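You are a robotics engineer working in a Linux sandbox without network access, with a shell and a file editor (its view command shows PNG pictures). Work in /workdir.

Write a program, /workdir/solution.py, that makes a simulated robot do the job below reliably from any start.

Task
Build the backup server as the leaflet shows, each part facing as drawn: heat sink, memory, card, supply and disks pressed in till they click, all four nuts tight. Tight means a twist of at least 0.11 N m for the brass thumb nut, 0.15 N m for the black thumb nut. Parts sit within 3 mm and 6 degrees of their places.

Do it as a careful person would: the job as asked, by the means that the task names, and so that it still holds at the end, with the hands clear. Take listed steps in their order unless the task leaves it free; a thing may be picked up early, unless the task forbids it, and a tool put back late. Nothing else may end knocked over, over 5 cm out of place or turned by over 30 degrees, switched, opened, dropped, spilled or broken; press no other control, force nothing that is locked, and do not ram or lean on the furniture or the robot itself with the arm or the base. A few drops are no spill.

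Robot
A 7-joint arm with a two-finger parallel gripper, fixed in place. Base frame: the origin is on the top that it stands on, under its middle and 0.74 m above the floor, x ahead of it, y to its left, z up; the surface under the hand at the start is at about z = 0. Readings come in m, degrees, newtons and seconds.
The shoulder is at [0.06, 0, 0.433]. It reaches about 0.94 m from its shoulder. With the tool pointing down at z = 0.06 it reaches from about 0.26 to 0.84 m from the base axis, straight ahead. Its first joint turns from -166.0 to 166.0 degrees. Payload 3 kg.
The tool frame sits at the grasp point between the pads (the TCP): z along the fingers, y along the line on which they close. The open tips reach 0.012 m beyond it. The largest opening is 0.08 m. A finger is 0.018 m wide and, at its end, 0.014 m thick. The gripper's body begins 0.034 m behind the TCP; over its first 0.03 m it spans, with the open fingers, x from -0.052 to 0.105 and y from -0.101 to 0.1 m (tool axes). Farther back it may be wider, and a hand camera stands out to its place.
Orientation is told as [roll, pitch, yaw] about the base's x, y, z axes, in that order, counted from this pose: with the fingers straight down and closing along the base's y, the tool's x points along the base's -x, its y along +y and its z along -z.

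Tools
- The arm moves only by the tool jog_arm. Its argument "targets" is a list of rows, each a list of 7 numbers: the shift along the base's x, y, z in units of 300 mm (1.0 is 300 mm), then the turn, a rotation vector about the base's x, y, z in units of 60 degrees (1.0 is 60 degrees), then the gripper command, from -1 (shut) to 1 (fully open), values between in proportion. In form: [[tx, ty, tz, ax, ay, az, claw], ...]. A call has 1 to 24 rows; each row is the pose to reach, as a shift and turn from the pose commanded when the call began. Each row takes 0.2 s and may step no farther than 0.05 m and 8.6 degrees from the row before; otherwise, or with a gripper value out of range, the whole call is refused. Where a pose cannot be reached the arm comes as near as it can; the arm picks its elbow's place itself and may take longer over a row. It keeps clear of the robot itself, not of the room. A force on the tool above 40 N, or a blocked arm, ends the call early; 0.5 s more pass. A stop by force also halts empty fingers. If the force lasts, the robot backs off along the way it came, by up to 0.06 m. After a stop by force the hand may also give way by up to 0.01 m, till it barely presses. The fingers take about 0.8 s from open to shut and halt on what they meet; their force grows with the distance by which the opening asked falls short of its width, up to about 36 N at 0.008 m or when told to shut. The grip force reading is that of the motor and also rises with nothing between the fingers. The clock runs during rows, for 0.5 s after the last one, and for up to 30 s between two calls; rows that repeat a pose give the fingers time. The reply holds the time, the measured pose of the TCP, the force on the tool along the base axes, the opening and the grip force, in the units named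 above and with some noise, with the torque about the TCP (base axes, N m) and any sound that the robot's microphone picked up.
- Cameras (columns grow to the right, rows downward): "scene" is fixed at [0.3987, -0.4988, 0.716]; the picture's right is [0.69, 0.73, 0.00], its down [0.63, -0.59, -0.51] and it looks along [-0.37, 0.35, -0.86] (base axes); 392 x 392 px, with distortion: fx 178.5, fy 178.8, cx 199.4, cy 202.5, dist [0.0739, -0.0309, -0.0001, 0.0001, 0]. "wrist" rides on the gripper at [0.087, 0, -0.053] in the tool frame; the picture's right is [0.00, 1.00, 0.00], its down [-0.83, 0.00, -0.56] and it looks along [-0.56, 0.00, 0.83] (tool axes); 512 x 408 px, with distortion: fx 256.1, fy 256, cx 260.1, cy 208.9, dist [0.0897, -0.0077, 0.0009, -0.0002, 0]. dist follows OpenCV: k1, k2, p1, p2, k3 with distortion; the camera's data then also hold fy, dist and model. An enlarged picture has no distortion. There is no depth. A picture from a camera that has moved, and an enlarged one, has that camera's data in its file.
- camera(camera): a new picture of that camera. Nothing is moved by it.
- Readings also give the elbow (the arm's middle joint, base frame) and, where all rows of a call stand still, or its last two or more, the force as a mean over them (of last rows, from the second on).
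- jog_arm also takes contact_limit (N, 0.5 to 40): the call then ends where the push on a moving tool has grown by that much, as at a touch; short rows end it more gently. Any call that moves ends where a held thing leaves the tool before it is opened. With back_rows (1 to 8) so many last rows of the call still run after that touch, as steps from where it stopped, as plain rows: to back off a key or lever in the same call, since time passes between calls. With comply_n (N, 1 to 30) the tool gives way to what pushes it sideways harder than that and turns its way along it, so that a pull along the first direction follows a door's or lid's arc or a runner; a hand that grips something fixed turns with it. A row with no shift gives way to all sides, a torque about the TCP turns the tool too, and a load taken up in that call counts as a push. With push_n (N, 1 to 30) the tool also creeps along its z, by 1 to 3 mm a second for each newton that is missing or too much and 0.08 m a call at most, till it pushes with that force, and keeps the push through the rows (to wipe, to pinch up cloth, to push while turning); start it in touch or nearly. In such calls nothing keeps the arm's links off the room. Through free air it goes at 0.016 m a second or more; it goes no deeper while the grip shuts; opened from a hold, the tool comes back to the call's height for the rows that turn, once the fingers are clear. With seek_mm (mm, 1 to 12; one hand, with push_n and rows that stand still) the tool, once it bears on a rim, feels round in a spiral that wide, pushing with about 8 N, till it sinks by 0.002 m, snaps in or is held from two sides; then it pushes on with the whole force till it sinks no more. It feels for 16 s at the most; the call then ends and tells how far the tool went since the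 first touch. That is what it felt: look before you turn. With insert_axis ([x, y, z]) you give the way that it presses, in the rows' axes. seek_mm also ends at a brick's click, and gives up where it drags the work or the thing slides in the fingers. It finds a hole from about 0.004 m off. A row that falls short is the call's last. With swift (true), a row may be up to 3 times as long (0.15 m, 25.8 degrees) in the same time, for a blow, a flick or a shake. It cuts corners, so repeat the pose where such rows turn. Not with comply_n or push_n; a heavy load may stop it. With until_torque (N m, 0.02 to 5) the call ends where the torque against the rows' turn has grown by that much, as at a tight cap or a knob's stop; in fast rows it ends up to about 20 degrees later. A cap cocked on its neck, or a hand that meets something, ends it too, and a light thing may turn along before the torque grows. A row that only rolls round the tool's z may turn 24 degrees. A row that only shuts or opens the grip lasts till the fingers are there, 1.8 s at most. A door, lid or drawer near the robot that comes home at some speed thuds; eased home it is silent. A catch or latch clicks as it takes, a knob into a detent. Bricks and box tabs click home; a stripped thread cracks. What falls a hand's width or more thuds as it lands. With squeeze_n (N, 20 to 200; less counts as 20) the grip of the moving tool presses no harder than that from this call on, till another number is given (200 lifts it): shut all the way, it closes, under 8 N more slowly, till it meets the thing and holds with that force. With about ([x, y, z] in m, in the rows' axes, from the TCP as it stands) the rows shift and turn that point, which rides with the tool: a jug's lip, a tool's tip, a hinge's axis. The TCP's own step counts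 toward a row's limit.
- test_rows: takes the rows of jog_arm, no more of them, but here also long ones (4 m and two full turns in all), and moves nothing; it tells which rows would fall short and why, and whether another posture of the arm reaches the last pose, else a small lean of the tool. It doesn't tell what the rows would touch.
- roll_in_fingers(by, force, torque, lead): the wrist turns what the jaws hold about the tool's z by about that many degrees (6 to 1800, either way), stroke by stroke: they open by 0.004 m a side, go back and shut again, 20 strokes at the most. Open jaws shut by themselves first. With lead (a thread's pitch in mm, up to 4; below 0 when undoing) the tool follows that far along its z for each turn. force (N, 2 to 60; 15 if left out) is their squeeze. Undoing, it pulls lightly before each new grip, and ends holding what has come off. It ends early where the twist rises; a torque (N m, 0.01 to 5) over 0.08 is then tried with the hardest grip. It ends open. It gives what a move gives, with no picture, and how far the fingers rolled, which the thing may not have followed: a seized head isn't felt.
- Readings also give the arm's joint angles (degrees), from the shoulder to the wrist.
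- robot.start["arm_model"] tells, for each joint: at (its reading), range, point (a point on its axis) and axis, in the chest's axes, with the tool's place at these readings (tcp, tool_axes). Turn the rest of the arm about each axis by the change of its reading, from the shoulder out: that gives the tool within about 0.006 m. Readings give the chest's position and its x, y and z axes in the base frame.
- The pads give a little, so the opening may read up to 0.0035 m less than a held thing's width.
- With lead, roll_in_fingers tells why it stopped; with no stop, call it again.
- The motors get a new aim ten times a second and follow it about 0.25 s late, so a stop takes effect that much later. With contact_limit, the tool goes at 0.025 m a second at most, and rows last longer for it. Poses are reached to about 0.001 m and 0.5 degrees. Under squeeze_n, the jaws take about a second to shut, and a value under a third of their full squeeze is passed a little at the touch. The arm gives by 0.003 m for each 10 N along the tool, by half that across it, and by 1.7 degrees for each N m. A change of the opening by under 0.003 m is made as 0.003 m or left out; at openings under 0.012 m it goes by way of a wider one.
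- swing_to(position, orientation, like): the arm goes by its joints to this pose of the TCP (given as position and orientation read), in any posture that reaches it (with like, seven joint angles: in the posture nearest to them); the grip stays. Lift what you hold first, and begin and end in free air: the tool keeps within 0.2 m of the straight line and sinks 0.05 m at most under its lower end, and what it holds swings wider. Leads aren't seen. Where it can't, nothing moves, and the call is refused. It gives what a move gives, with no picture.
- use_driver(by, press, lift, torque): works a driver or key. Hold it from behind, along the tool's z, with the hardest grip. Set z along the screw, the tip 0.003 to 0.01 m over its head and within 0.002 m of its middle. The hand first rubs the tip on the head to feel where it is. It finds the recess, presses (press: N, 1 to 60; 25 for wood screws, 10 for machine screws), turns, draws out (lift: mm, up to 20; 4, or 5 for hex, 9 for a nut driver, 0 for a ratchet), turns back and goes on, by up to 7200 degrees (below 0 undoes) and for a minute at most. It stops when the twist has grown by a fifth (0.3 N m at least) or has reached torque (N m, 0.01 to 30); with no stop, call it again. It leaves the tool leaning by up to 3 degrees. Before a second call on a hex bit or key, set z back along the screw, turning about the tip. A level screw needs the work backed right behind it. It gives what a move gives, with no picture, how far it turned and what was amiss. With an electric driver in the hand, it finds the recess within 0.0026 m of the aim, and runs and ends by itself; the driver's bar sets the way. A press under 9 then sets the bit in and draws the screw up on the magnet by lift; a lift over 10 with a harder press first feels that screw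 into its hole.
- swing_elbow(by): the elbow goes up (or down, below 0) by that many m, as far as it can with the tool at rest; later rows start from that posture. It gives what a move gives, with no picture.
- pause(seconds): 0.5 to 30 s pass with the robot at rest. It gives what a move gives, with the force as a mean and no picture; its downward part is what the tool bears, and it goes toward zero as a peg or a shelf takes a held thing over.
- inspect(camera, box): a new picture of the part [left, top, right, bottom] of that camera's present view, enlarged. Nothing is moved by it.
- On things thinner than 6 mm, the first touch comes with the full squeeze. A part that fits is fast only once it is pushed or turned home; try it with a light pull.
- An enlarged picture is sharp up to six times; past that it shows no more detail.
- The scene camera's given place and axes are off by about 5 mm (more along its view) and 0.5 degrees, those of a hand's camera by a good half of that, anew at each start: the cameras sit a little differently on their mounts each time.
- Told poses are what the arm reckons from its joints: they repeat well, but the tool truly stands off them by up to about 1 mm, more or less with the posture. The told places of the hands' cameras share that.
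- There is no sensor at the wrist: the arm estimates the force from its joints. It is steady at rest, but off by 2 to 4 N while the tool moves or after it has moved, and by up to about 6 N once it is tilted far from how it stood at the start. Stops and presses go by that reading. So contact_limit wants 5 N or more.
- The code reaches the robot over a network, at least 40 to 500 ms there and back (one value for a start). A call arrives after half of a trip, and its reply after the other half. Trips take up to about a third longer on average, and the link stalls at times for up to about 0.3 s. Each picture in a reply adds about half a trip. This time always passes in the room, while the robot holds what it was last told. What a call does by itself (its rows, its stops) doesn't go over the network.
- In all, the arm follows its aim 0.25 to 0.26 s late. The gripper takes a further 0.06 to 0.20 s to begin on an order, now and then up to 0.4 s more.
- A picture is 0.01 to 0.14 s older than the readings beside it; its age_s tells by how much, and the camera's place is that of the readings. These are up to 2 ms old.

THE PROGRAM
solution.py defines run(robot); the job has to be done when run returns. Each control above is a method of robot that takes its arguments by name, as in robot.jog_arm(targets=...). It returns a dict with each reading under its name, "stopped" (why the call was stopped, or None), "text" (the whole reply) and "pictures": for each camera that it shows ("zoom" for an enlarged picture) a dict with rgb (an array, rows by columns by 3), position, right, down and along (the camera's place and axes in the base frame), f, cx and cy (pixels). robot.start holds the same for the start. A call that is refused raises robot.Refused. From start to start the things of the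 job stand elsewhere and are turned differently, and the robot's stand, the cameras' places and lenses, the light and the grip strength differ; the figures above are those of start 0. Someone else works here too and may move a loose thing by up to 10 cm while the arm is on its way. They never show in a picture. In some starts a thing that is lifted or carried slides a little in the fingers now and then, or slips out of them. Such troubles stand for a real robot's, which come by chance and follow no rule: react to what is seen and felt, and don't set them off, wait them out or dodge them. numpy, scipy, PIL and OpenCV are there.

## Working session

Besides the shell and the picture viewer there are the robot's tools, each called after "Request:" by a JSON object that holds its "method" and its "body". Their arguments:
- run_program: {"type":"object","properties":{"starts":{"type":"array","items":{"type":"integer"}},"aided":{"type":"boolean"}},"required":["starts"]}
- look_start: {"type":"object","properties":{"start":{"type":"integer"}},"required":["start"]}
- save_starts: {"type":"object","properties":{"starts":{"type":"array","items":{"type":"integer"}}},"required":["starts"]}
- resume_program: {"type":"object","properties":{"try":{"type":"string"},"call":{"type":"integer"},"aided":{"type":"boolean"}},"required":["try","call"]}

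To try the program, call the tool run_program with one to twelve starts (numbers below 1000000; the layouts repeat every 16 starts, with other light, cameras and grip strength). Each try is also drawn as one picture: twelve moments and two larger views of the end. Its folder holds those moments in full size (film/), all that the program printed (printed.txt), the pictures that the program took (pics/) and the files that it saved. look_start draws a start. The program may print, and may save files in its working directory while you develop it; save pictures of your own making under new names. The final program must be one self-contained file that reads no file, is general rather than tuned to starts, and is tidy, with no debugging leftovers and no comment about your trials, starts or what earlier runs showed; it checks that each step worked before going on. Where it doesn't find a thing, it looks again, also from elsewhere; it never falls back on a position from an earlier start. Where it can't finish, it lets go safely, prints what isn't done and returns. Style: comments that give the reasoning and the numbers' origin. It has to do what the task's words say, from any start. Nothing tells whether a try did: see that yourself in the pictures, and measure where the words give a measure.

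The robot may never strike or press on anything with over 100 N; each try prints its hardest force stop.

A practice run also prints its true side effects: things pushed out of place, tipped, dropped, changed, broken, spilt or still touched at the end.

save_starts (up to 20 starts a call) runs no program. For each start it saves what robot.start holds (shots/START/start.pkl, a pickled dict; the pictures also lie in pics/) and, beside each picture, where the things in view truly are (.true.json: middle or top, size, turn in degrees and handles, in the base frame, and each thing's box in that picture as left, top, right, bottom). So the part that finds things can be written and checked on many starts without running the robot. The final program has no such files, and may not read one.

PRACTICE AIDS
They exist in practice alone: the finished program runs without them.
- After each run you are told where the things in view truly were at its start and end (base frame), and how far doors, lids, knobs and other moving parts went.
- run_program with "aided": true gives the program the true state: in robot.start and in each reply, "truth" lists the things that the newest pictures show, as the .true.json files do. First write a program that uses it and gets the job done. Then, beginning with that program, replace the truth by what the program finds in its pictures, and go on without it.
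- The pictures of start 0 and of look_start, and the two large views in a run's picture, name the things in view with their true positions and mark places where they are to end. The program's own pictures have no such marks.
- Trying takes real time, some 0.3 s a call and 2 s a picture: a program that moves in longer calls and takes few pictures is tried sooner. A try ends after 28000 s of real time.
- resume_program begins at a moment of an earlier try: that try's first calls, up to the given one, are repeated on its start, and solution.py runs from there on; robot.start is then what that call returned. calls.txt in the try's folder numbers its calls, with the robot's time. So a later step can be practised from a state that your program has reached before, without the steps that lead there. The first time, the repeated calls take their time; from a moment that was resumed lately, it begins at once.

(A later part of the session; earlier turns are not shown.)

```bash
cd /workdir; cat src/10_geometry.py; cat src/20_arm.py
```

```text
import itertools
import math

import cv2
import numpy as np
from scipy.spatial.transform import Rotation

# Lengths are in metres and angles in degrees; part drawings are in millimetres.
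MM = 0.001
X, Y, Z = np.eye(3)


class Trouble(Exception):
    """A step did not work out; the caller may try again."""


def rot(axis, degrees):
    """Rotation matrices about x, y or z (axis 0, 1 or 2) for any array of angles."""
    angle = np.radians(np.asarray(degrees, float))
    i, j = (axis + 1) % 3, (axis + 2) % 3
    R = np.zeros(angle.shape + (3, 3))
    R[..., axis, axis] = 1
    R[..., i, i] = R[..., j, j] = np.cos(angle)
    R[..., j, i] = np.sin(angle)
    R[..., i, j] = -np.sin(angle)
    return R


def turn_by(rotation_vector):
    return Rotation.from_rotvec(rotation_vector, degrees=True).as_matrix()


def turn_between(first, second):
    """The rotation vector, in the outer frame, that takes one orientation to another."""
    return Rotation.from_matrix(second @ first.T).as_rotvec(degrees=True)


def wrap(degrees, period=360):
    return (degrees + period / 2) % period - period / 2


def norm(v):
    return np.linalg.norm(v, axis=-1)


def unit(v):
    return v / np.maximum(norm(v), 1e-12)[..., None]


class Pose:
    """A rigid placement; `@` chains poses or places points."""

    def __init__(self, t=(0, 0, 0), R=np.eye(3)):
        self.t, self.R = np.array(t, float), np.array(R, float)

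    def __matmul__(self, other):
        if isinstance(other, Pose):
            return Pose(self.t + self.R @ other.t, self.R @ other.R)
        return np.asarray(other) @ self.R.T + self.t

    @property
    def inv(self):
        return Pose(-self.R.T @ self.t, self.R.T)

    @property
    def yaw(self):
        return math.degrees(math.atan2(self.R[1, 0], self.R[0, 0]))

    @property
    def tilt(self):
        return math.degrees(math.acos(np.clip(self.R[2, 2], -1, 1)))

    def shifted(self, by):
        return Pose(self.t + by, self.R)

    def towards(self, other, share):
        return Pose(self.t + share * (other.t - self.t), turn_by(share * turn_between(self.R, other.R)) @ self.R)


def at(x, y, z, yaw=0):
    """A pose given in millimetres."""
    return Pose(np.array([x, y, z]) * MM, rot(2, yaw))


class Boxes:
    """Oriented boxes: centres, axes (as columns) and half sizes."""

    def __init__(self, centres, axes, halves):
        self.centres, self.axes, self.halves = centres, axes, halves

    @staticmethod
    def of(spans):
        """From rows of (x0, x1, y0, y1, z0, z1) in millimetres."""
        spans = np.array(spans, float).reshape(-1, 3, 2) * MM
        return Boxes(spans.mean(2), np.tile(np.eye(3), (len(spans), 1, 1)), abs(spans[..., 1] - spans[..., 0]) / 2)

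    @staticmethod
    def join(sets):
        sets = list(sets) + [Boxes.of([])]
        return Boxes(*(np.concatenate([getattr(s, name) for s in sets]) for name in ("centres", "axes", "halves")))

    def placed(self, pose):
        return Boxes(pose @ self.centres, pose.R @ self.axes, self.halves)

    def gaps(self, origins, turns, others, far=0.04):
        """For each placement of these boxes, a lower bound (at most `far`) on their distance to the others."""
        centres = origins[:, None] + np.einsum("nij,mj->nmi", turns, self.centres)
        local = np.einsum("kji,nmkj->nmki", others.axes, centres[:, :, None] - others.centres, optimize=True)
        rough = norm(np.maximum(abs(local) - others.halves, 0)) - norm(self.halves)[:, None]
        n, m, k = np.nonzero(rough < far)
        # Separating-axis test in the frame of the other box: six face normals and nine edge pairs.
        mine = others.axes[k].transpose(0, 2, 1) @ turns[n] @ self.axes[m]
        edges = mine.transpose(0, 2, 1)
        crossed = np.cross(np.eye(3)[None, :, None], edges[:, None]).reshape(-1, 9, 3)
        crossed = np.where(norm(crossed)[..., None] > 1e-3, unit(crossed), X)
        normals = np.concatenate([np.broadcast_to(np.eye(3), edges.shape), edges, crossed], 1)
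        apart = (abs(normals @ local[n, m, k][..., None]) - abs(normals) @ others.halves[k][..., None]
                 - abs(normals @ mine) @ self.halves[m][..., None])
        result = np.full(len(origins), far)
        np.minimum.at(result, n, apart[..., 0].max(1))
        return result


# ---------------------------------------------------------------------------------------------------------------------
# The arm: kinematics, clearance and motion
# ---------------------------------------------------------------------------------------------------------------------

# Link offsets and joint ranges as robot.start["arm_model"] gives them, reduced to the all-zero posture.
SHOULDER = np.array([0.06, 0, 0.433])
UPPER_ARM = np.array([0.0825, 0, 0.316])
FOREARM = np.array([-0.0825, 0, 0.384])
WRIST_TO_TCP = np.array([-0.088, 0, 0.207])
JOINT_RANGE = np.array([[-164, 164], [-99, 99], [-164, 164], [6, 174], [-164, 164], [-33, 179], [-209, 119]], float)
DOWN = np.diag([-1.0, 1, -1])  # the tool's axes at orientation [0, 0, 0]
FULL_OPENING = 0.08

# Outlines, from the data sheet and pictures of the robot. Tool frame: palm (two steps), box on its back, camera,
# camera strut, flange, handle, cable plug.
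HAND = Boxes.of([(-21, 21, -102, 102, -55, -34), (-29, 29, -103, 103, -100, -55), (-53, -20, -19, 19, -73, -34),
                 (74, 111, -15, 15, -80, -46), (25, 80, -6, 6, -97, -65), (-45, 45, -45, 45, -160, -100),
                 (0, 75, -80, 0, -138, -102), (-35, 0, 0, 112, -118, -78)])
WRIST = Boxes.of([(-135, 50, -60, 60, -55, 55)])  # in the frame after joint 6
LOWER_FOREARM = Boxes.of([(-55, 55, -125, 125, -200, 55)])  # in the frame after joint 5
# The mounting plate overhangs the table; on it stand the foot and the column. The arm itself keeps about 10 mm off
# them, which these sizes include.
PLATE = Boxes.of([(-300, 148, -146, 216, 52, 108)])
COLUMN_RADIUS, COLUMN_HEIGHTS = 0.078, (0.10, 0.50)


def fingers(opening):
    """Pad and two steps of the slanted shank of each finger, in the tool frame."""
    half = opening / MM / 2
    steps = [(9, 0, 14, -9, 12), (9.5, 6, 22, -22, -9), (10.5, 14, 27, -34, -22)]
    return Boxes.of([(-x, x, side * (half + y0), side * (half + y1), z0, z1)
                     for side in (1, -1) for x, y0, y1, z0, z1 in steps])


def tool_turn(yaw, lean=0):
    """Tool axes for a yaw, leaning about the closing line; a positive lean raises the camera."""
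    return rot(2, yaw) @ rot(1, lean) @ DOWN


def forward(q):
    """TCP, tool axes, wrist centre and the axes after joints 5 and 6, for an array of postures."""
    upper = rot(2, q[..., 0]) @ rot(1, q[..., 1]) @ rot(2, q[..., 2])
    fore = upper @ rot(1, q[..., 3])
    wrist = SHOULDER + upper @ UPPER_ARM + fore @ FOREARM
    fifth = fore @ rot(2, q[..., 4])
    sixth = fifth @ rot(1, q[..., 5])
    return wrist + sixth @ WRIST_TO_TCP, sixth @ rot(2, q[..., 6]), wrist, fifth, sixth


def postures(pose, step=3.0):
    """All postures that reach a pose: joint 7 is swept, the rest follows in closed form."""
    q7 = np.arange(*JOINT_RANGE[6], step)
    sixth = pose.R @ rot(2, -q7)
    to_shoulder = SHOULDER - pose.t + sixth @ WRIST_TO_TCP
    a, b = norm(UPPER_ARM), norm(FOREARM)
    found = []
    with np.errstate(invalid="ignore"):
        q4 = np.degrees(np.arccos((norm(to_shoulder) ** 2 - a * a - b * b) / (2 * a * b))
                        + math.atan2(UPPER_ARM[0], UPPER_ARM[2]) - math.atan2(FOREARM[0], FOREARM[2]))
        from_fore = -(FOREARM + rot(1, -q4) @ UPPER_ARM)
        from_sixth = np.einsum("nji,nj->ni", sixth, to_shoulder)
        spread = np.arccos(from_fore[:, 2] / np.hypot(from_sixth[:, 0], from_sixth[:, 2]))
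        for wrist_side in (1, -1):
            q6 = wrap(np.degrees(wrist_side * spread - np.arctan2(from_sixth[:, 0], from_sixth[:, 2])))
            v = np.einsum("nij,nj->ni", rot(1, q6), from_sixth)
            q5 = wrap(np.degrees(np.arctan2(from_fore[:, 1], from_fore[:, 0]) - np.arctan2(v[:, 1], v[:, 0])))
            upper = sixth @ rot(1, -q6) @ rot(2, -q5) @ rot(1, -q4)
            for s in (1, -1):
                q1, q2, q3 = np.degrees([np.arctan2(s * upper[:, 1, 2], s * upper[:, 0, 2]),
                                         s * np.arccos(np.clip(upper[:, 2, 2], -1, 1)),
                                         np.arctan2(s * upper[:, 2, 1], -s * upper[:, 2, 0])])
                found.append(np.stack([q1, q2, q3, q4, q5, q6, q7], 1))
        found = np.concatenate(found)
        return found[joint_room(found) > 0.5]


def joint_room(q):
    return np.minimum(q - JOINT_RANGE[:, 0], JOINT_RANGE[:, 1] - q).min(-1)


def body_gaps(boxes, origins, turns):
    """Distance of tool-frame boxes from the robot's own plate and column."""
    gaps = boxes.gaps(origins, turns, PLATE)
    axis = np.c_[np.tile(SHOULDER[:2], (17, 1)), np.linspace(*COLUMN_HEIGHTS, 17)]
    local = np.einsum("nji,nkj->nki", turns, axis - origins[:, None])
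    local = np.einsum("mji,nkmj->nkmi", boxes.axes, local[:, :, None] - boxes.centres)
    return np.minimum(gaps, norm(np.maximum(abs(local) - boxes.halves, 0)).min((1, 2)) - COLUMN_RADIUS)


def stack(poses):
    return np.array([p.t for p in poses]), np.array([p.R for p in poses])


def line(first, last, spacing=0.01):
    count = 2 + int(max(norm(last.t - first.t) / spacing, norm(turn_between(first.R, last.R)) / 5))
    return [first.towards(last, share) for share in np.linspace(0, 1, count)]


class Clearance:
    """How much room the arm has among given obstacles, with a given opening and load (tool frame)."""

    def __init__(self, obstacles, opening, load=None):
        self.obstacles = obstacles
        self.moving = Boxes.join([HAND, fingers(opening)] + ([] if load is None else [load]))

    def of_tool(self, poses):
        """The least gap over these poses of the tool. Room to the robot counts 10 mm extra, which PLATE includes."""
        origins, turns = stack(poses)
        return min(self.moving.gaps(origins, turns, self.obstacles).min(),
                   body_gaps(self.moving, origins, turns).min() * 3 + 0.004)

    def of_links(self, q):
        _, _, wrist, fifth, sixth = forward(q)
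        return np.minimum.reduce([WRIST.gaps(wrist, sixth, self.obstacles), body_gaps(WRIST, wrist, sixth) + 0.03,
                                  LOWER_FOREARM.gaps(wrist, fifth, self.obstacles)])

    def of_postures(self, q):
        tcp, turns = forward(q)[:2]
        return np.minimum.reduce([self.moving.gaps(tcp, turns, self.obstacles), self.of_links(q),
                                  body_gaps(self.moving, tcp, turns) + 0.01])


def posture_choices(poses, near):
    """Postures for the first pose, best first, from which the following poses can be reached in the same manner."""
    start = postures(poses[0])
    room = joint_room(start)
    for pose in poses[1:]:
        later = postures(pose)
        if not len(start) or not len(later):
            return start[:0], room[:0]
        # Joints 1 and 3 trade off freely while the upper arm is upright, so the wrist and elbow tell the manner.
        change = abs(start[:, None, 3:] - later[None, :, 3:]).max(2)
        change = np.maximum(change, abs(start[:, None, :3] - later[None, :, :3]).max(2) / 3)
        room = np.minimum(room, np.where(change < 35, joint_room(later)[None] - change / 20, -1).max(1))
    cost = (-12 * np.minimum(room, 12) + 0.25 * abs(start - near).max(1) + 2 * np.maximum(abs(start[:, 1]) - 50, 0)
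            + 0.3 * abs(start[:, 2]))
    order = np.argsort(cost)
    order = order[room[order] > 0]
    return start[order], room[order]


def joint_line(first, last, spacing=2.5):
    return np.linspace(first, last, 2 + int(abs(last - first).max() / spacing))


def plan_path(start, goal, clearance, random):
    """Corner postures of a clear path in joint space, or None. Wide berths are tried first."""
    ends = np.array([start, goal])
    end_tcp, end_turns = forward(ends)[:2]
    end_gaps = clearance.of_postures(ends)
    least_down = min(0.7, -end_turns[:, 2, 2].max() - 0.1)  # the tool stays within 45 degrees of pointing down

    def clear(q, berth):
        tcp, turns = forward(q)[:2]
        # An end may itself lie closer to something; the berth asked for grows with the distance from it.
        wanted = np.minimum(berth, (end_gaps - 0.002 + 0.15 * norm(tcp[:, None] - end_tcp)).min(1))
        return (-turns[:, 2, 2]).min() > least_down and (clearance.of_postures(q) >= wanted).all()

    def free(a, b, berth):
        q = joint_line(a, b)
        return clear(q[::4], berth) and clear(q, berth)

    def sample():
        q = start + (goal - start) * random.uniform(-0.1, 1.1)
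        q += random.normal(0, 1, 7) * [15, 12, 15, 10, 20, 15, 25] * random.uniform(0.3, 2) - [0, 8, 0, 4, 0, 0, 0]
        return np.clip(q, JOINT_RANGE[:, 0] + 3, JOINT_RANGE[:, 1] - 3)

    for berth, rounds in ((0.03, 120), (0.018, 250), (0.010, 400)):
        if free(start, goal, berth):
            return [goal]
        trees = [[start]], [[goal]]  # each entry is the path from that end to a node
        for _ in range(rounds):
            q = sample()
            if not clear(q[None], berth):
                continue
            links = []
            for tree in trees:
                nearest = sorted(tree, key=lambda path: norm(path[-1] - q) + 10 * len(path))[:2]
                links.append(next((path for path in nearest if free(path[-1], q, berth)), None))
                if links[-1]:
                    tree.append(links[-1] + [q])
            if all(links):
                path, corners = links[0] + [q] + links[1][::-1], []
                while len(path) > 1:
                    skip = next(i for i in range(len(path) - 1, 0, -1) if i == 1 or free(path[0], path[i], berth))
                    path = path[skip:]
                    corners.append(path[0])
                return corners
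    return None


class Arm:
    """The robot's controls, with the commanded pose kept track of."""

    def __init__(self, robot):
        self.robot = robot
        self.random = np.random.default_rng(0)
        self.opening = FULL_OPENING  # as commanded
        self.heard = ""
        self.note(robot.start)
        self.aim = self.pose

    def note(self, reply):
        self.reply = reply
        if "position" in reply:
            turn = Rotation.from_euler("xyz", reply["orientation"], degrees=True).as_matrix()
            self.pose = Pose(reply["position"], turn @ DOWN)
            self.q = np.array(reply["joint angles"])
            self.width = reply["width"]
            self.force = np.array(reply.get("mean force", reply["ft_force"]))
        return reply

    def rows(self, poses):
        claw = 2 * self.opening / FULL_OPENING - 1
        return [[*map(float, (p.t - self.aim.t) / 0.3), *map(float, turn_between(self.aim.R, p.R) / 60), float(claw)]
                for p in poses]

    def run_rows(self, poses, **options):
        """One jog_arm call through these poses; returns why it stopped early, or None."""
        reply = self.note(self.robot.jog_arm(targets=self.rows(poses), **options))
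        self.heard += reply["text"]
        self.aim = self.pose if reply["stopped"] or "out of reach" in reply["text"] else poses[-1]
        return reply["stopped"]

    def move(self, goal, step=0.02, hold=1, **options):
        """Goes along a straight line; returns why it stopped early, or None."""
        start = self.aim
        count = math.ceil(max(norm(goal.t - start.t) / step, norm(turn_between(start.R, goal.R)) / 7, 1))
        poses = [start.towards(goal, (i + 1) / count) for i in range(count)] + [goal] * hold
        for first in range(0, len(poses), 24):
            stopped = self.run_rows(poses[first:first + 24], **options)
            if stopped or self.aim is self.pose:
                return stopped or "out of reach"
        return None

    def can_follow(self, poses):
        return "fall short" not in self.robot.test_rows(targets=self.rows(poses))["text"]

    def set_opening(self, opening, squeeze=200):
        self.opening = opening
        self.run_rows([self.aim] * 2, squeeze_n=squeeze)

    def swing(self, goal_q):
        """Follows the straight line in joint space, in stretches mild enough for swing_to to take them directly."""
        while True:
            q = joint_line(self.q, goal_q)
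            tcp, turns = forward(q)[:2]

            def mild(i):
                chord = np.linspace(tcp[0], tcp[i], i + 1)
                return (abs(q[i] - q[0]).max() < 100 and norm(tcp[:i + 1] - chord).max() < 0.1
                        and tcp[:i + 1, 2].min() > chord[:, 2].min() - 0.025)

            end = next(i for i in range(len(q) - 1, 0, -1) if i == 1 or mild(i))
            orientation = Rotation.from_matrix(turns[end] @ DOWN).as_euler("xyz", degrees=True)
            reply = self.note(self.robot.swing_to(position=tcp[end].tolist(), orientation=orientation.tolist(),
                                                  like=q[end].tolist()))
            self.heard += reply["text"]
            self.aim = self.pose if reply["stopped"] else Pose(tcp[end], turns[end])
            if reply["stopped"] or end == len(q) - 1:
                return reply["stopped"]

    def travel(self, poses, clearance):
        """Goes to the first pose through free air, in a posture that can go on along the others."""
        choices = posture_choices(poses, self.q)[0]
        if len(choices):
            choices = choices[clearance.of_links(choices) > 0.012]
        for _ in range(4):
            if not len(choices):
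                break
            goal = choices[0]
            choices = choices[abs(choices - goal)[:, 4:].max(1) > 12]
            try:
                for corner in plan_path(self.q, goal, clearance, self.random) or []:
                    stopped = self.swing(corner)
                    if stopped:
                        raise Trouble("stopped on the way: " + stopped)
            except self.robot.Refused:
                continue
            arrived = norm(self.aim.t - poses[0].t) < 0.001 and norm(turn_between(self.aim.R, poses[0].R)) < 1
            if arrived and (len(poses) == 1 or self.can_follow(poses[1:])):
                return
        raise Trouble("found no clear way to " + np.array2string(poses[0].t, precision=3))
```

```bash
cd /workdir; cat dev/geo.py dev/ortho.py dev/mont.py dev/survey_world.py; cat solution.py | tail -50; cat shots/1/pics/*wrist*.true.json | head -60
```

```text
import numpy as np, cv2, pickle
def load(f):
    r=pickle.load(open(f,'rb')); p=r['pictures']; return p.get('zoom') or p.get('wrist') or p['scene']
def K(p): return np.array([[p['f'],0,p['cx']],[0,p.get('fy',p['f']),p['cy']],[0,0,1.]])
def D(p): return np.array(p.get('dist',np.zeros(5)),float)
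def Rc(p): return np.array([p['right'],p['down'],p['along']],float)
def rays(p,uv):
    uv=np.asarray(uv,float).reshape(-1,1,2)
    n=cv2.undistortPoints(uv,K(p),D(p)).reshape(-1,2)
    d=np.c_[n,np.ones(len(n))]@Rc(p); return d/np.linalg.norm(d,axis=1)[:,None]
def proj(p,X):
    X=np.asarray(X,float).reshape(-1,3); c=(X-p['position'])@Rc(p).T
    return cv2.projectPoints(c,np.zeros(3),np.zeros(3),K(p),D(p))[0].reshape(-1,2)
def onz(p,uv,z):
    d=rays(p,uv); return p['position']+d*((z-p['position'][2])/d[:,2])[:,None]
def tri(ps,uvs):
    A=np.zeros((3,3));b=np.zeros(3)
    for p,uv in zip(ps,uvs):
        d=rays(p,uv)[0];M=np.eye(3)-np.outer(d,d);A+=M;b+=M@p['position']
    X=np.linalg.solve(A,b)
    return X,max(np.linalg.norm(np.cross(X-p['position'],rays(p,uv)[0])) for p,uv in zip(ps,uvs))
from geo import *
def ortho(pics, origin, yaw, z, xr, yr, res=0.0002, grid=0.01):
    """top view in a frame (origin, yaw): local x to the right, local y up"""
    xs=np.arange(xr[0],xr[1],res); ys=np.arange(yr[1],yr[0],-res)
    X,Y=np.meshgrid(xs,ys); c,s=np.cos(np.radians(yaw)),np.sin(np.radians(yaw))
    P=np.stack([origin[0]+c*X-s*Y,origin[1]+s*X+c*Y,np.full(X.shape,z)],-1).reshape(-1,3)
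    out=np.zeros(X.shape+(3,),np.uint8)
    for p in pics:
        cc=(P-p['position'])@Rc(p).T; x=cc[:,0]/cc[:,2]; y=cc[:,1]/cc[:,2]
        k=D(p); r2=x*x+y*y; g=1+k[0]*r2+k[1]*r2*r2
        u=(p['f']*x*g+p['cx']).reshape(X.shape).astype(np.float32); v=(p.get('fy',p['f'])*y*g+p['cy']).reshape(X.shape).astype(np.float32)
        h,w=p['rgb'].shape[:2]; m=(u>=0)&(u<=w-1)&(v>=0)&(v<=h-1)
        out[m]=cv2.remap(p['rgb'],u,v,cv2.INTER_CUBIC)[m]
    out=np.ascontiguousarray(out[:,:,::-1])
    if grid:
        for x in np.arange(np.ceil(xr[0]/grid)*grid,xr[1],grid):
            i=int(round((x-xr[0])/res)); cv2.line(out,(i,0),(i,8),(0,255,255)); cv2.putText(out,'%d'%round(x*1000),(i-10,20),0,0.35,(0,255,255))
        for y in np.arange(np.ceil(yr[0]/grid)*grid,yr[1],grid):
            i=int(round((yr[1]-y)/res)); cv2.line(out,(0,i),(8,i),(0,255,255)); cv2.putText(out,'%d'%round(y*1000),(10,i+4),0,0.35,(0,255,255))
    return out
import sys
from PIL import Image, ImageDraw
def mont(files, out, cols=3, scale=1.0, rot=0):
    ims=[Image.open(f).convert('RGB') for f in files]
    if rot: ims=[i.rotate(rot,expand=True) for i in ims]
    w=int(max(i.width for i in ims)*scale); h=int(max(i.height for i in ims)*scale)
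    rows=(len(ims)+cols-1)//cols
    W=Image.new('RGB',(w*cols,h*rows))
    for k,(i,f) in enumerate(zip(ims,files)):
        i=i.resize((int(i.width*scale),int(i.height*scale)),Image.LANCZOS)
        ImageDraw.Draw(i).text((3,3),f.split('/')[-1],fill=(255,255,0))
        W.paste(i,(w*(k%cols),h*(k//cols)))
    W.save(out)
if __name__=='__main__':
    out,cols,scale,rot=sys.argv[1],int(sys.argv[2]),float(sys.argv[3]),int(sys.argv[4])
    mont(sys.argv[5:],out,cols,scale,rot)
import pickle
np.set_printoptions(suppress=True,linewidth=200,precision=3)
CAM_T = np.array([0.0865, 0, -0.055]); CAM_ALONG=np.array([-0.562, 0, 0.827])
def look_pose(target, dist, tilt, yaw):
    R = tool_turn(yaw, 34.2 - tilt)
    return Pose(np.asarray(target) - R@CAM_ALONG * dist - R @ CAM_T, R)
def shot(arm,name,box=None):
    r = arm.robot.camera(camera='wrist') if box is None else arm.robot.inspect(camera='wrist', box=box)
    pic = r['pictures']['wrist' if box is None else 'zoom']
    cv2.imwrite(name + '.png', pic['rgb'][:, :, ::-1]); r=dict(r); r['tool']=(arm.pose.t,arm.pose.R); r['width_']=arm.width
    pickle.dump(r, open(name + '.pkl', 'wb')); return r
def zoom(arm,n,Xw,w):
    v=arm.pose.inv@np.array(Xw)-CAM_T; z=v@CAM_ALONG; u=260+256*v[1]/z; vv=209+256*(v@[-.827,0,-.562])/z
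    h=max(w/2/z*256,42)
    try: return shot(arm,n,[int(max(u-h,0)),int(max(vv-.8*h,0)),int(min(u+h,512)),int(min(vv+.8*h,408))])
    except arm.robot.Refused as e: print(n,e)
                return
        raise Trouble("found no clear way to " + np.array2string(poses[0].t, precision=3))


import pickle
np.set_printoptions(suppress=True,linewidth=200,precision=3)
CAM_T = np.array([0.0865, 0, -0.055]); CAM_ALONG=np.array([-0.562, 0, 0.827])
def look_pose(target, dist, tilt, yaw):
    R = tool_turn(yaw, 34.2 - tilt)
    return Pose(np.asarray(target) - R@CAM_ALONG * dist - R @ CAM_T, R)
def shot(arm,name,box=None):
    r = arm.robot.camera(camera='wrist') if box is None else arm.robot.inspect(camera='wrist', box=box)
    pic = r['pictures']['wrist' if box is None else 'zoom']
    cv2.imwrite(name + '.png', pic['rgb'][:, :, ::-1]); r=dict(r); r['tool']=(arm.pose.t,arm.pose.R); r['width_']=arm.width
    pickle.dump(r, open(name + '.pkl', 'wb')); return r
def zoom(arm,n,Xw,w):
    v=arm.pose.inv@np.array(Xw)-CAM_T; z=v@CAM_ALONG; u=260+256*v[1]/z; vv=209+256*(v@[-.827,0,-.562])/z
    h=max(w/2/z*256,42)
    try: return shot(arm,n,[int(max(u-h,0)),int(max(vv-.8*h,0)),int(min(u+h,512)),int(min(vv+.8*h,408))])
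    except arm.robot.Refused as e: print(n,e)
def run(robot):
    import time
    arm=Arm(robot)
    ch=at(320,-35,0,-87)
    obs=Boxes.join([Boxes.of([(-1000,1000,-1000,1000,-100,10),(335,445,-420,-235,0,130),(160,440,-480,-220,0,60),(150,440,150,420,0,55)]),
        Boxes.of([(-155,155,-110,110,0,28),(58,140,-80,80,0,64),(68,82,-102,-88,0,132),(68,82,88,102,0,132)]).placed(ch),
        Boxes.of([(0,350,-230,260,-300,0)]).placed(Pose([0.51,0,0],rot(1,-50)))])
    cl=Clearance(obs,0.08)
    def views(name,target,zooms,specs):
        k=0
        for dist,tilt,yaws in specs:
            for yaw in yaws:
                P=look_pose(target,dist,tilt,yaw)
                if cl.of_tool([P])<0.015 or not len(posture_choices([P],arm.q)[0]): continue
                t=time.process_time()
                try: arm.travel([P],cl)
                except Trouble as e: print(name,tilt,yaw,e); continue
                print(name,k,tilt,yaw,'%.1f'%(time.process_time()-t),end='; ')
                for j,(l,w) in enumerate(zooms): zoom(arm,f'{name}{k}_{j}',l,w)
                k+=1; break
    S=lambda d:[(d,0,[0,30,-30,90]),(d,42,[0,20,-20]),(d,42,[90,70,110,50]),(d,42,[-90,-70,-110,-50]),(d,38,[180,160,-160,140,-140])]
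    b=at(365,335,0,-90)
    views('bd',b@[0,0,.01],[(b@[0,0,.01],.19),(b@[.03,-.03,.015],.085),(b@[-.04,-.01,.015],.095),(b@[-.015,.045,.015],.1)],S(.22))
    views('mc',[.35,.195,.02],[([.385,.195,.02],.13),([.295,.195,.03],.09)],S(.23))
    views('hs',[.2,.31,.02],[([.21,.295,.02],.085),([.21,.365,.015],.075),([.205,.23,.02],.05),([.111,.333,.01],.05)],S(.23))
    views('ps',[.24,-.32,.03],[([.187,-.298,.03],.16),([.275,-.282,.035],.125),([.246,-.429,.02],.06)],S(.24))
    views('dk',[.36,-.38,.07],[([.345,-.38,.07],.19),([.345,-.38,.115],.1),([.325,-.468,.015],.24)],S(.27))
    views('cl',ch@[-.07,0,.01],[(ch@[-.085,-.04,.01],.17),(ch@[-.09,.06,.01],.17),(ch@[.01,.05,.015],.1),(ch@[.01,-.05,.015],.1)],S(.25))
    views('cr',ch@[.09,0,.06],[(ch@[.1,0,.05],.22),(ch@[.075,.095,.115],.07),(ch@[.075,-.095,.115],.07)],S(.25))
    print(arm.reply.get('time_s'))
{"time_s": 0.0, "things": [{"name": "server chassis", "centre": [0.32, -0.035, 0.065], "size": [0.31, 0.219, 0.131], "yaw": -87.0, "tilt": 0, "foot_top_z": [0.0, 0.131], "box": [189, -13, 528, 87]}, {"name": "mainboard", "centre": [0.365, 0.335, 0.02], "size": [0.13, 0.125, 0.023], "yaw": -90.0, "tilt": 0, "foot_top_z": [0.008, 0.031]}, {"name": "cooling fan", "centre": [0.275, -0.255, 0.033], "size": [0.015, 0.05, 0.05], "yaw": -90.0, "tilt": 0, "foot_top_z": [0.008, 0.058]}, {"name": "cooling fan", "centre": [0.275, -0.31, 0.033], "size": [0.015, 0.05, 0.05], "yaw": -90.0, "tilt": 0, "foot_top_z": [0.008, 0.058]}, {"name": "clamp bar", "centre": [0.325, -0.468, 0.013], "size": [0.016, 0.202, 0.01], "yaw": -90.0, "tilt": 0, "foot_top_z": [0.008, 0.018]}, {"name": "brass thumb nut", "centre": [0.111, 0.333, 0.009], "size": [0.018, 0.017, 0.022], "yaw": -69.0, "tilt": 90, "foot_top_z": [0.0, 0.017]}, {"name": "memory module",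 "centre": [0.41, 0.195, 0.023], "size": [0.068, 0.004, 0.03], "yaw": -90.0, "tilt": 0, "foot_top_z": [0.008, 0.038]}, {"name": "memory module", "centre": [0.36, 0.195, 0.023], "size": [0.068, 0.004, 0.03], "yaw": -90.0, "tilt": 0, "foot_top_z": [0.008, 0.038]}, {"name": "power supply", "centre": [0.187, -0.298, 0.028], "size": [0.11, 0.044, 0.04], "yaw": -90.0, "tilt": 0, "foot_top_z": [0.008, 0.048]}, {"name": "hard disk", "centre": [0.391, -0.275, 0.068], "size": [0.07, 0.012, 0.12], "yaw": -90.0, "tilt": 0, "foot_top_z": [0.008, 0.128], "box": [-16, 19, 144, 50]}, {"name": "hard disk", "centre": [0.345, -0.275, 0.068], "size": [0.07, 0.012, 0.12], "yaw": -90.0, "tilt": 0, "foot_top_z": [0.008, 0.128]}, {"name": "hard disk", "centre": [0.437, -0.275, 0.068], "size": [0.07, 0.012, 0.12], "yaw": -90.0, "tilt": 0, "foot_top_z": [0.008, 0.128], "box": [16, 75, 157, 117]}, {"name": "hard disk", "centre": [0.437, -0.38, 0.068], "size": [0.07, 0.012, 0.12], "yaw": -90.0, "tilt": 0, "foot_top_z": [0.008, 0.128], "box": [-12, 74, 58, 110]}, {"name": "hard disk", "centre": [0.391, -0.38, 0.068], "size": [0.07, 0.012, 0.12], "yaw": -90.0, "tilt": 0, "foot_top_z": [0.008, 0.128], "box": [-16, 20, 23, 25]}, {"name": "hard disk", "centre": [0.345, -0.38, 0.068], "size": [0.07, 0.012, 0.12], "yaw": -90.0, "tilt": 0, "foot_top_z": [0.008, 0.128]}, {"name": "black thumb nut", "centre": [0.246, -0.429, 0.017], "size": [0.023, 0.022, 0.018], "yaw": -148.0, "tilt": 0, "foot_top_z": [0.008, 0.026]}]}
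```

```bash
cd /workdir; python3 dev/mont.py /tmp/m.png 3 1.0 0 runs/013_start1/bd0_0.png runs/013_start1/bd1_0.png runs/013_start1/bd2_0.png runs/013_start1/bd0_1.png runs/013_start1/bd1_1.png runs/013_start1/bd2_1.png
```

```text
(no output)
```

View /tmp/m.png

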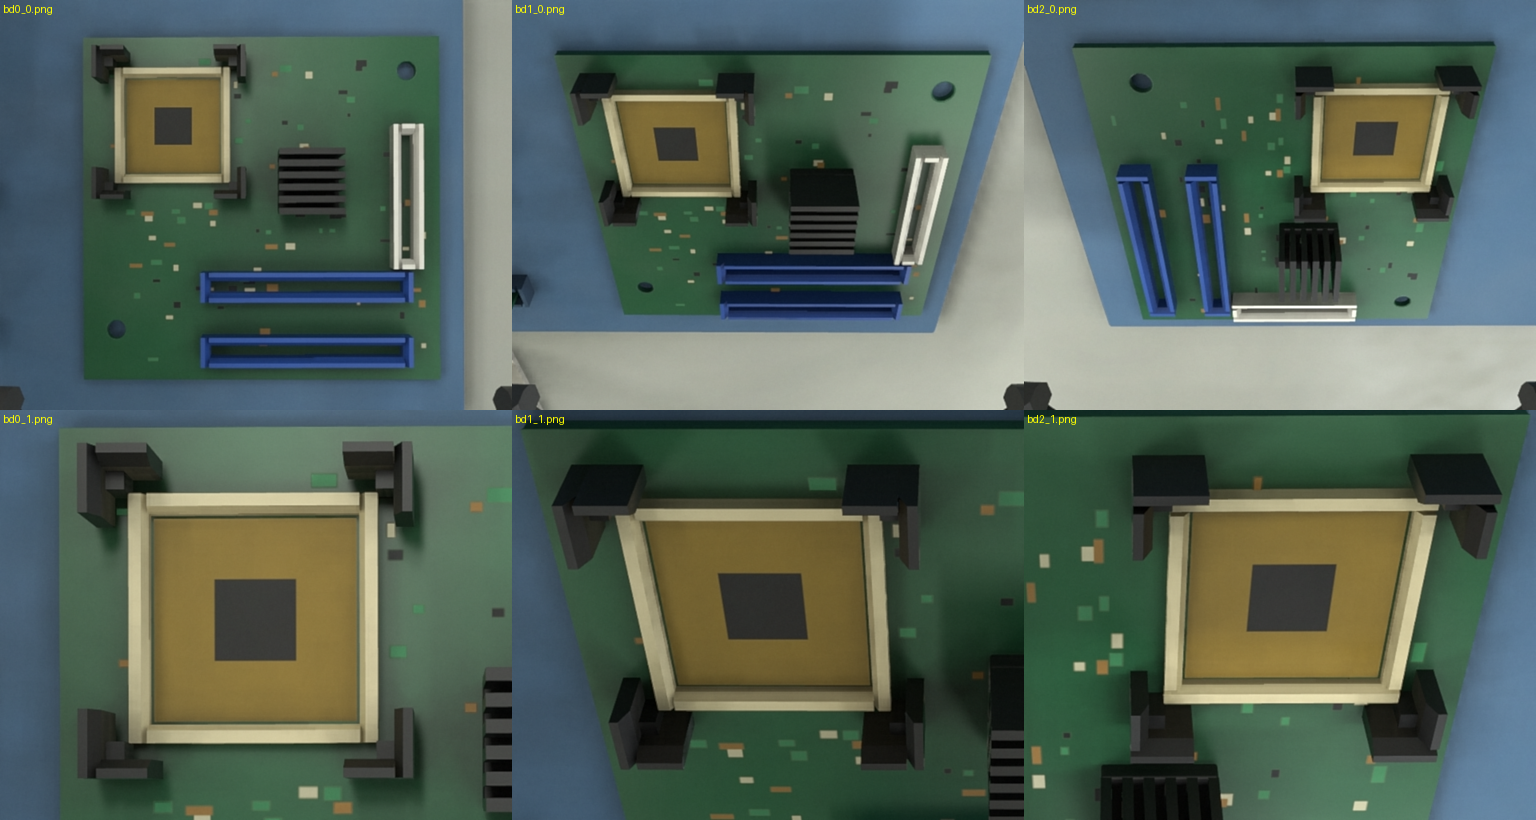

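```bash
cd /workdir; R=runs/013_start1; python3 dev/mont.py /tmp/m.png 3 1.0 0 $R/mc0_0.png $R/mc1_0.png $R/mc2_0.png $R/mc0_1.png $R/mc1_1.png $R/mc2_1.png;  python3 dev/mont.py /tmp/m2.png 4 0.75 0 $R/hs0_0.png $R/hs1_0.png $R/hs2_0.png $R/hs0_1.png $R/hs1_1.png $R/hs2_1.png $R/hs0_2.png $R/hs1_2.png $R/hs0_3.png $R/hs1_3.png $R/hs2_3.png $R/hs3_3.png; ls $R | grep png | tr '\n' ' '
```

```text
bd0_0.png bd0_1.png bd0_2.png bd0_3.png bd1_0.png bd1_1.png bd1_2.png bd1_3.png bd2_0.png bd2_1.png bd2_2.png bd2_3.png bd3_0.png bd3_1.png bd3_2.png bd3_3.png bd4_0.png bd4_1.png bd4_2.png bd4_3.png cl0_0.png cl0_1.png cl0_2.png cl0_3.png cl1_0.png cl1_1.png cl1_2.png cl1_3.png cl2_0.png cl2_1.png cl2_2.png cl2_3.png cl3_0.png cl3_1.png cl3_2.png cl3_3.png cr0_0.png cr0_1.png cr0_2.png cr1_0.png cr1_1.png cr1_2.png cr2_0.png cr2_1.png cr2_2.png cr3_0.png cr3_1.png cr3_2.png cr4_0.png cr4_1.png cr4_2.png dk0_0.png dk0_1.png dk0_2.png dk1_0.png dk1_1.png dk1_2.png dk2_0.png dk2_1.png dk2_2.png dk3_0.png dk3_1.png dk3_2.png dk4_0.png dk4_1.png dk4_2.png film.png hs0_0.png hs0_1.png hs0_2.png hs0_3.png hs1_0.png hs1_1.png hs1_2.png hs1_3.png hs2_0.png hs2_1.png hs2_2.png hs2_3.png hs3_0.png hs3_1.png hs3_2.png hs3_3.png hs4_0.png hs4_1.png hs4_2.png hs4_3.png mc0_0.png mc0_1.png mc1_0.png mc1_1.png mc2_0.png mc2_1.png mc3_0.png mc3_1.png mc4_0.png mc4_1.png ps0_0.png ps0_1.png ps0_2.png ps1_0.png ps1_1.png ps1_2.png ps2_0.png ps2_1.png ps2_2.png ps3_0.png ps3_1.png ps3_2.png ps4_0.png ps4_1.png ps4_2.png 
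```

View /tmp/m.png

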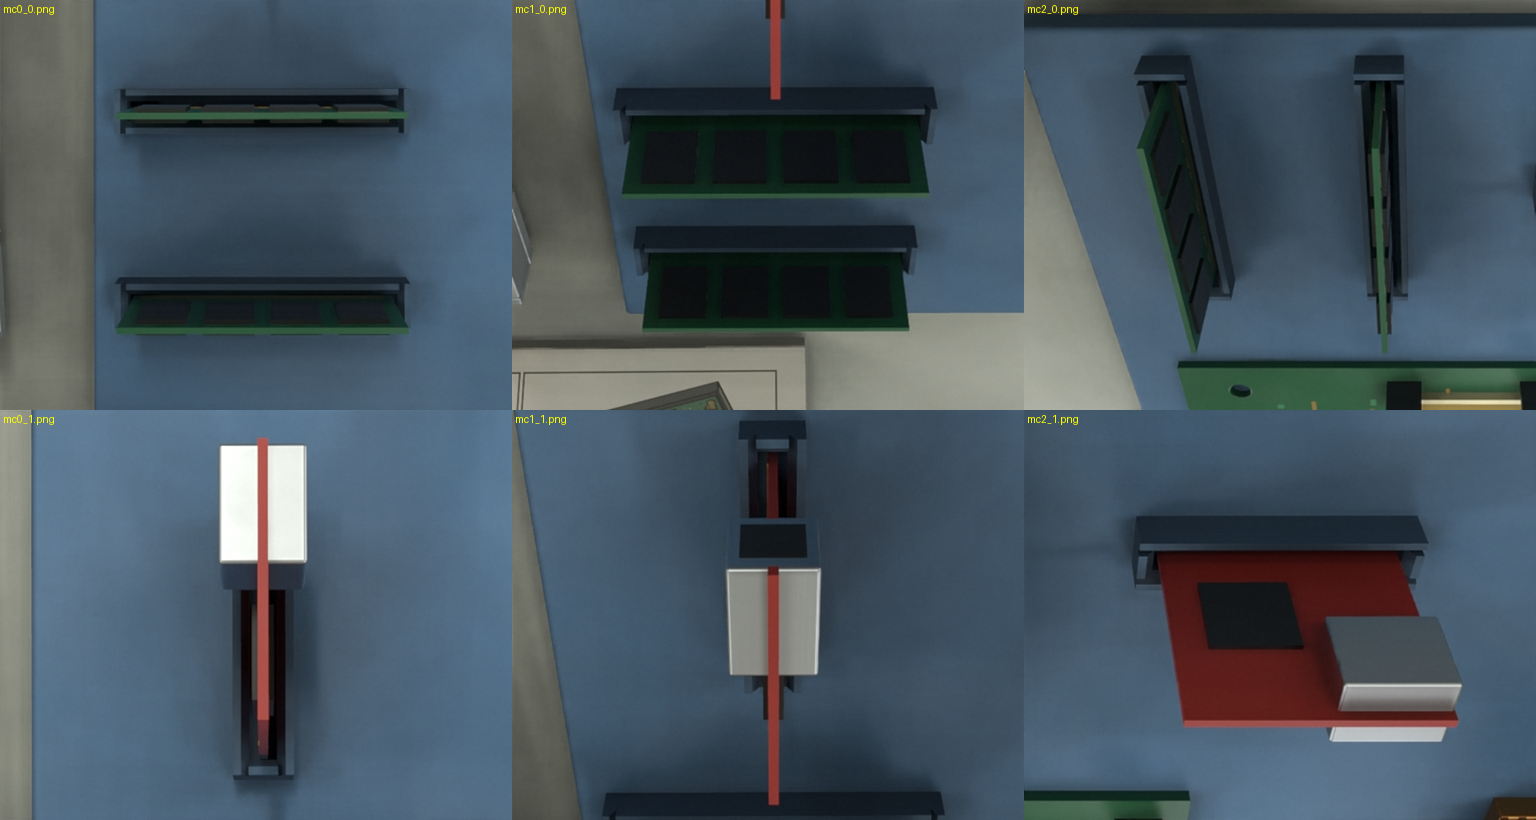

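View /tmp/m2.png

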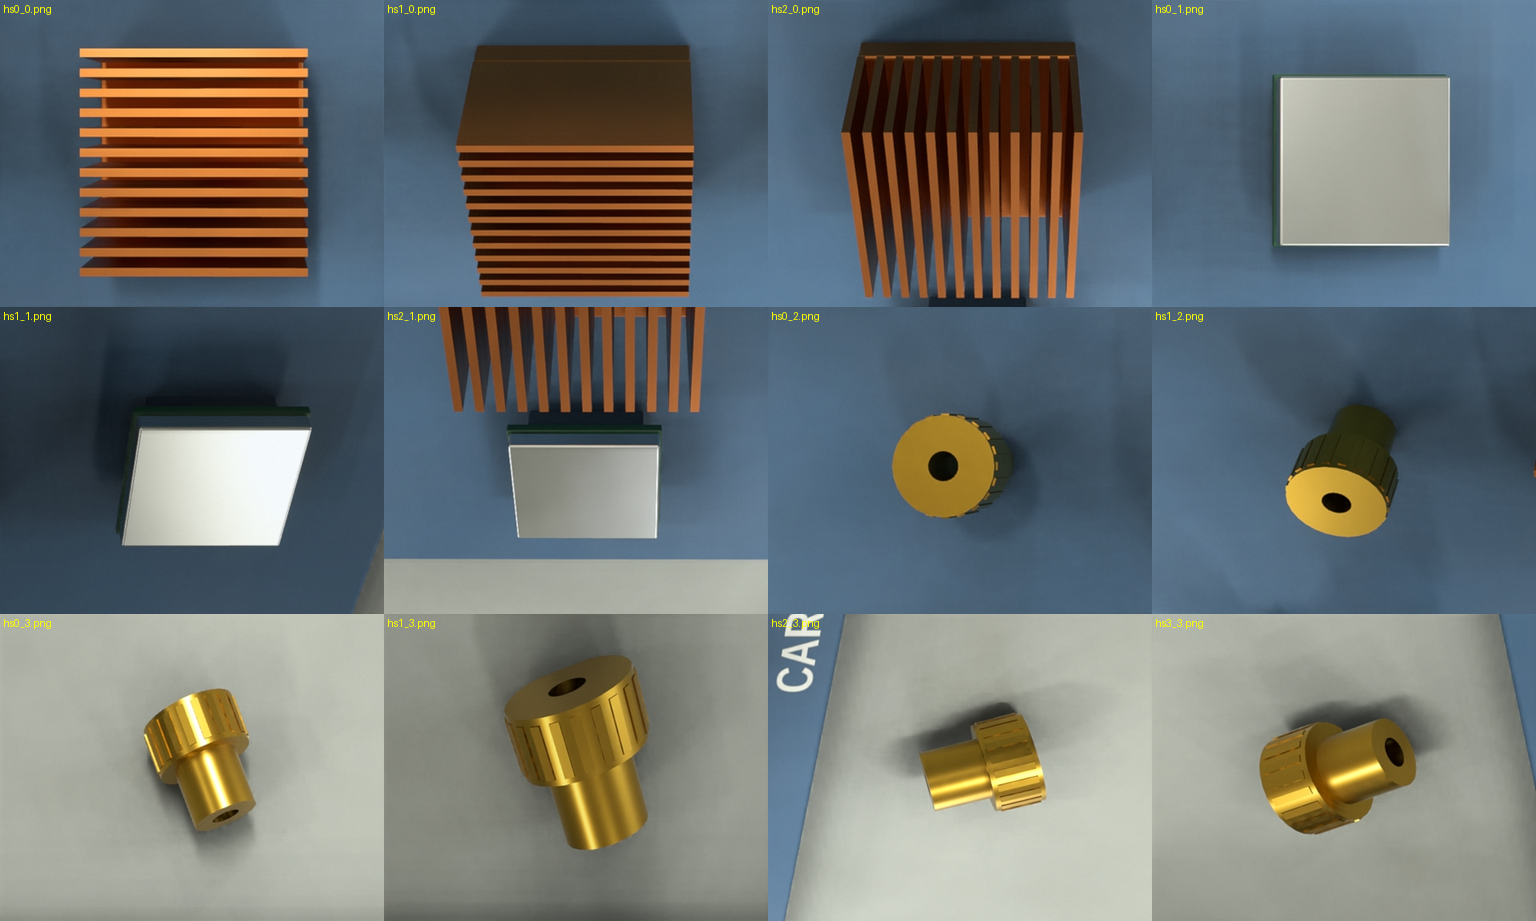

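```bash
cd /workdir; R=runs/013_start1; python3 dev/mont.py /tmp/m.png 4 0.75 0 $R/ps0_0.png $R/ps1_0.png $R/ps2_0.png $R/ps3_0.png $R/ps0_1.png $R/ps2_1.png $R/ps3_1.png $R/ps4_1.png $R/ps0_2.png $R/ps1_2.png $R/dk0_2.png $R/dk1_2.png;  python3 dev/mont.py /tmp/m2.png 4 0.75 0 $R/dk0_0.png $R/dk1_0.png $R/dk2_0.png $R/dk3_0.png $R/dk0_1.png $R/dk1_1.png $R/dk2_1.png $R/dk3_1.png
```

```text
(no output)
```

View /tmp/m.png

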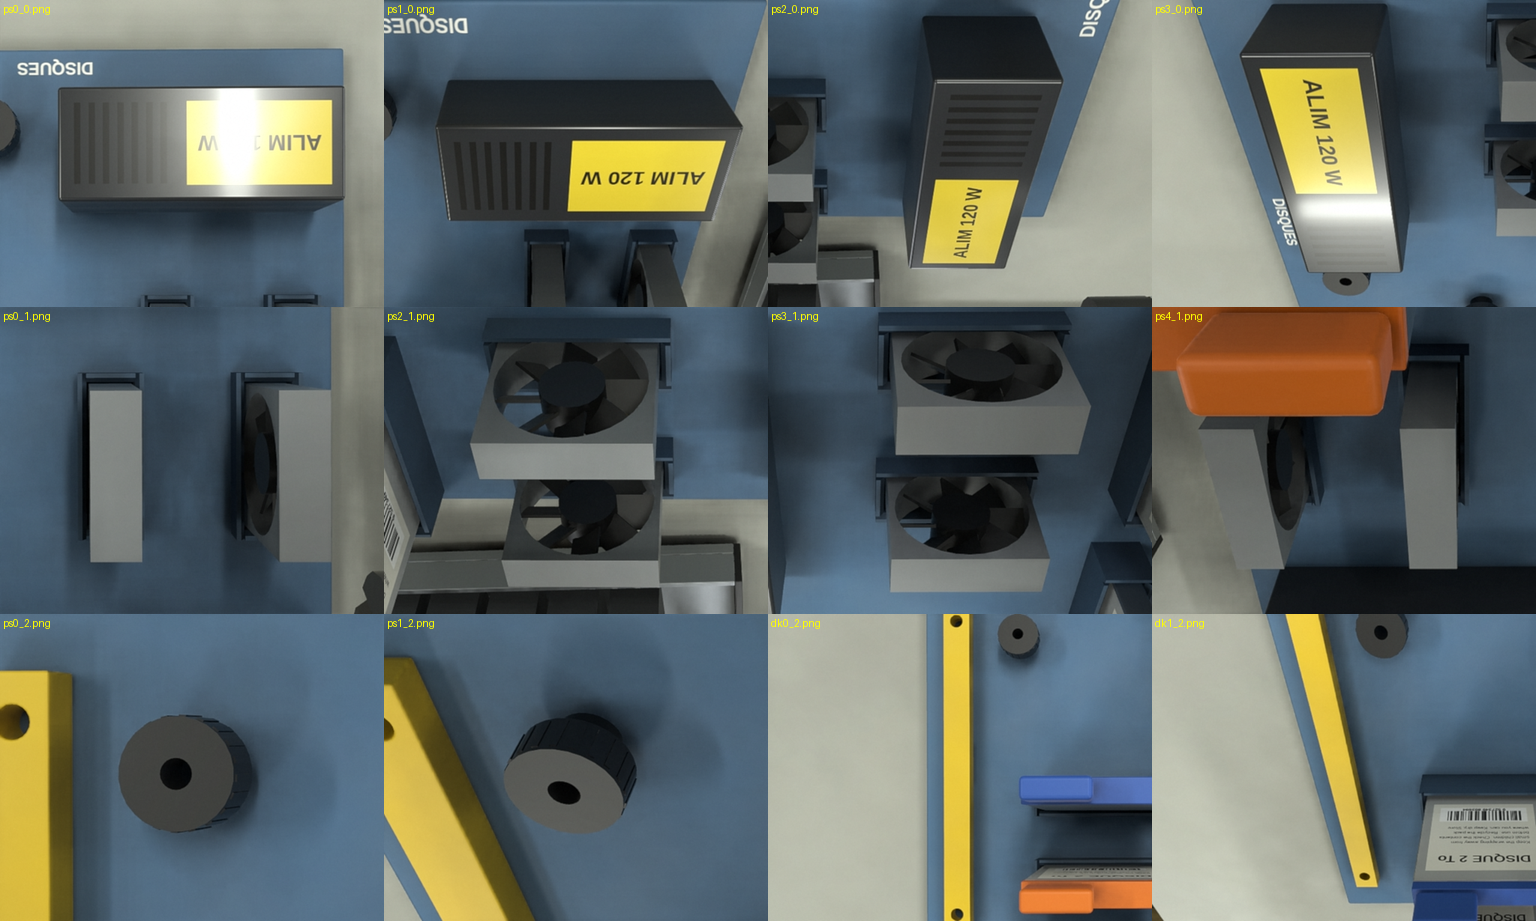

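View /tmp/m2.png

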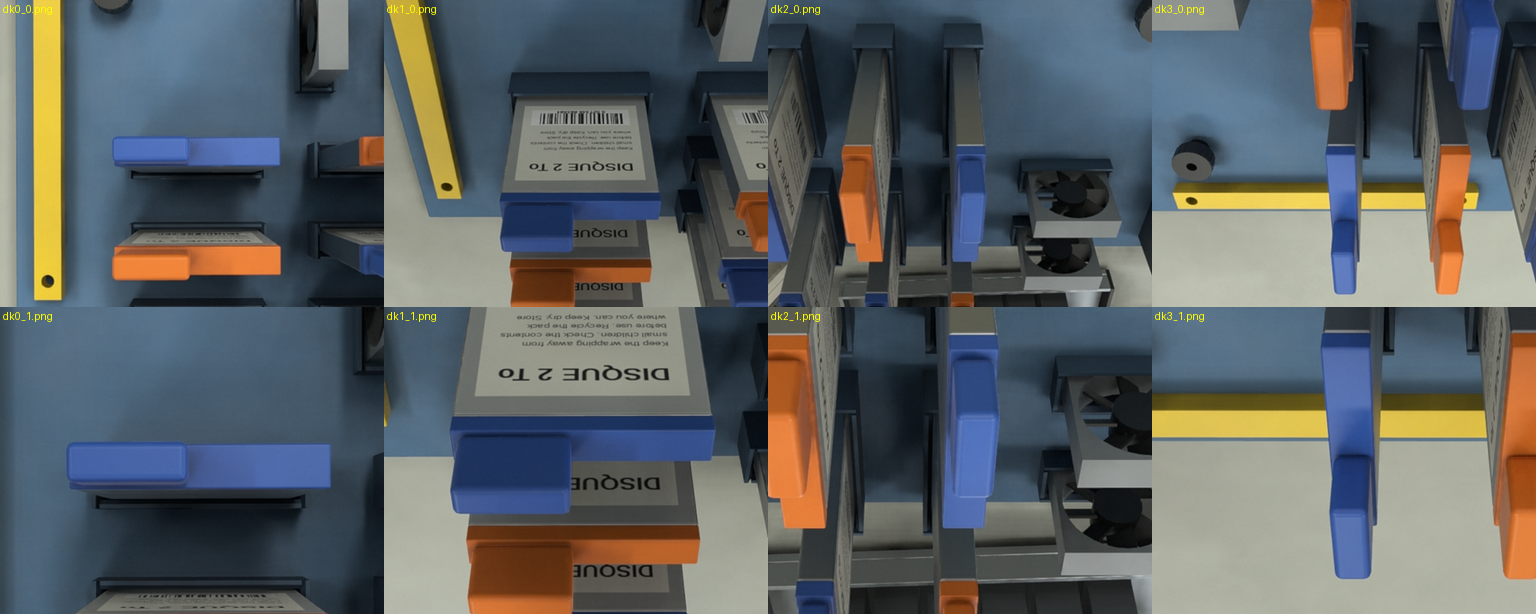

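```bash
cd /workdir; R=runs/013_start1; python3 dev/mont.py /tmp/m.png 3 1 0 $R/cl0_0.png $R/cl1_0.png $R/cl2_0.png $R/cl0_1.png $R/cl1_1.png $R/cl2_1.png $R/cl0_2.png $R/cl1_2.png $R/cl3_2.png;  python3 dev/mont.py /tmp/m2.png 3 1 0 $R/cr0_0.png $R/cr1_0.png $R/cr2_0.png $R/cr3_0.png $R/cr1_1.png $R/cr2_2.png
```

```text
(no output)
```

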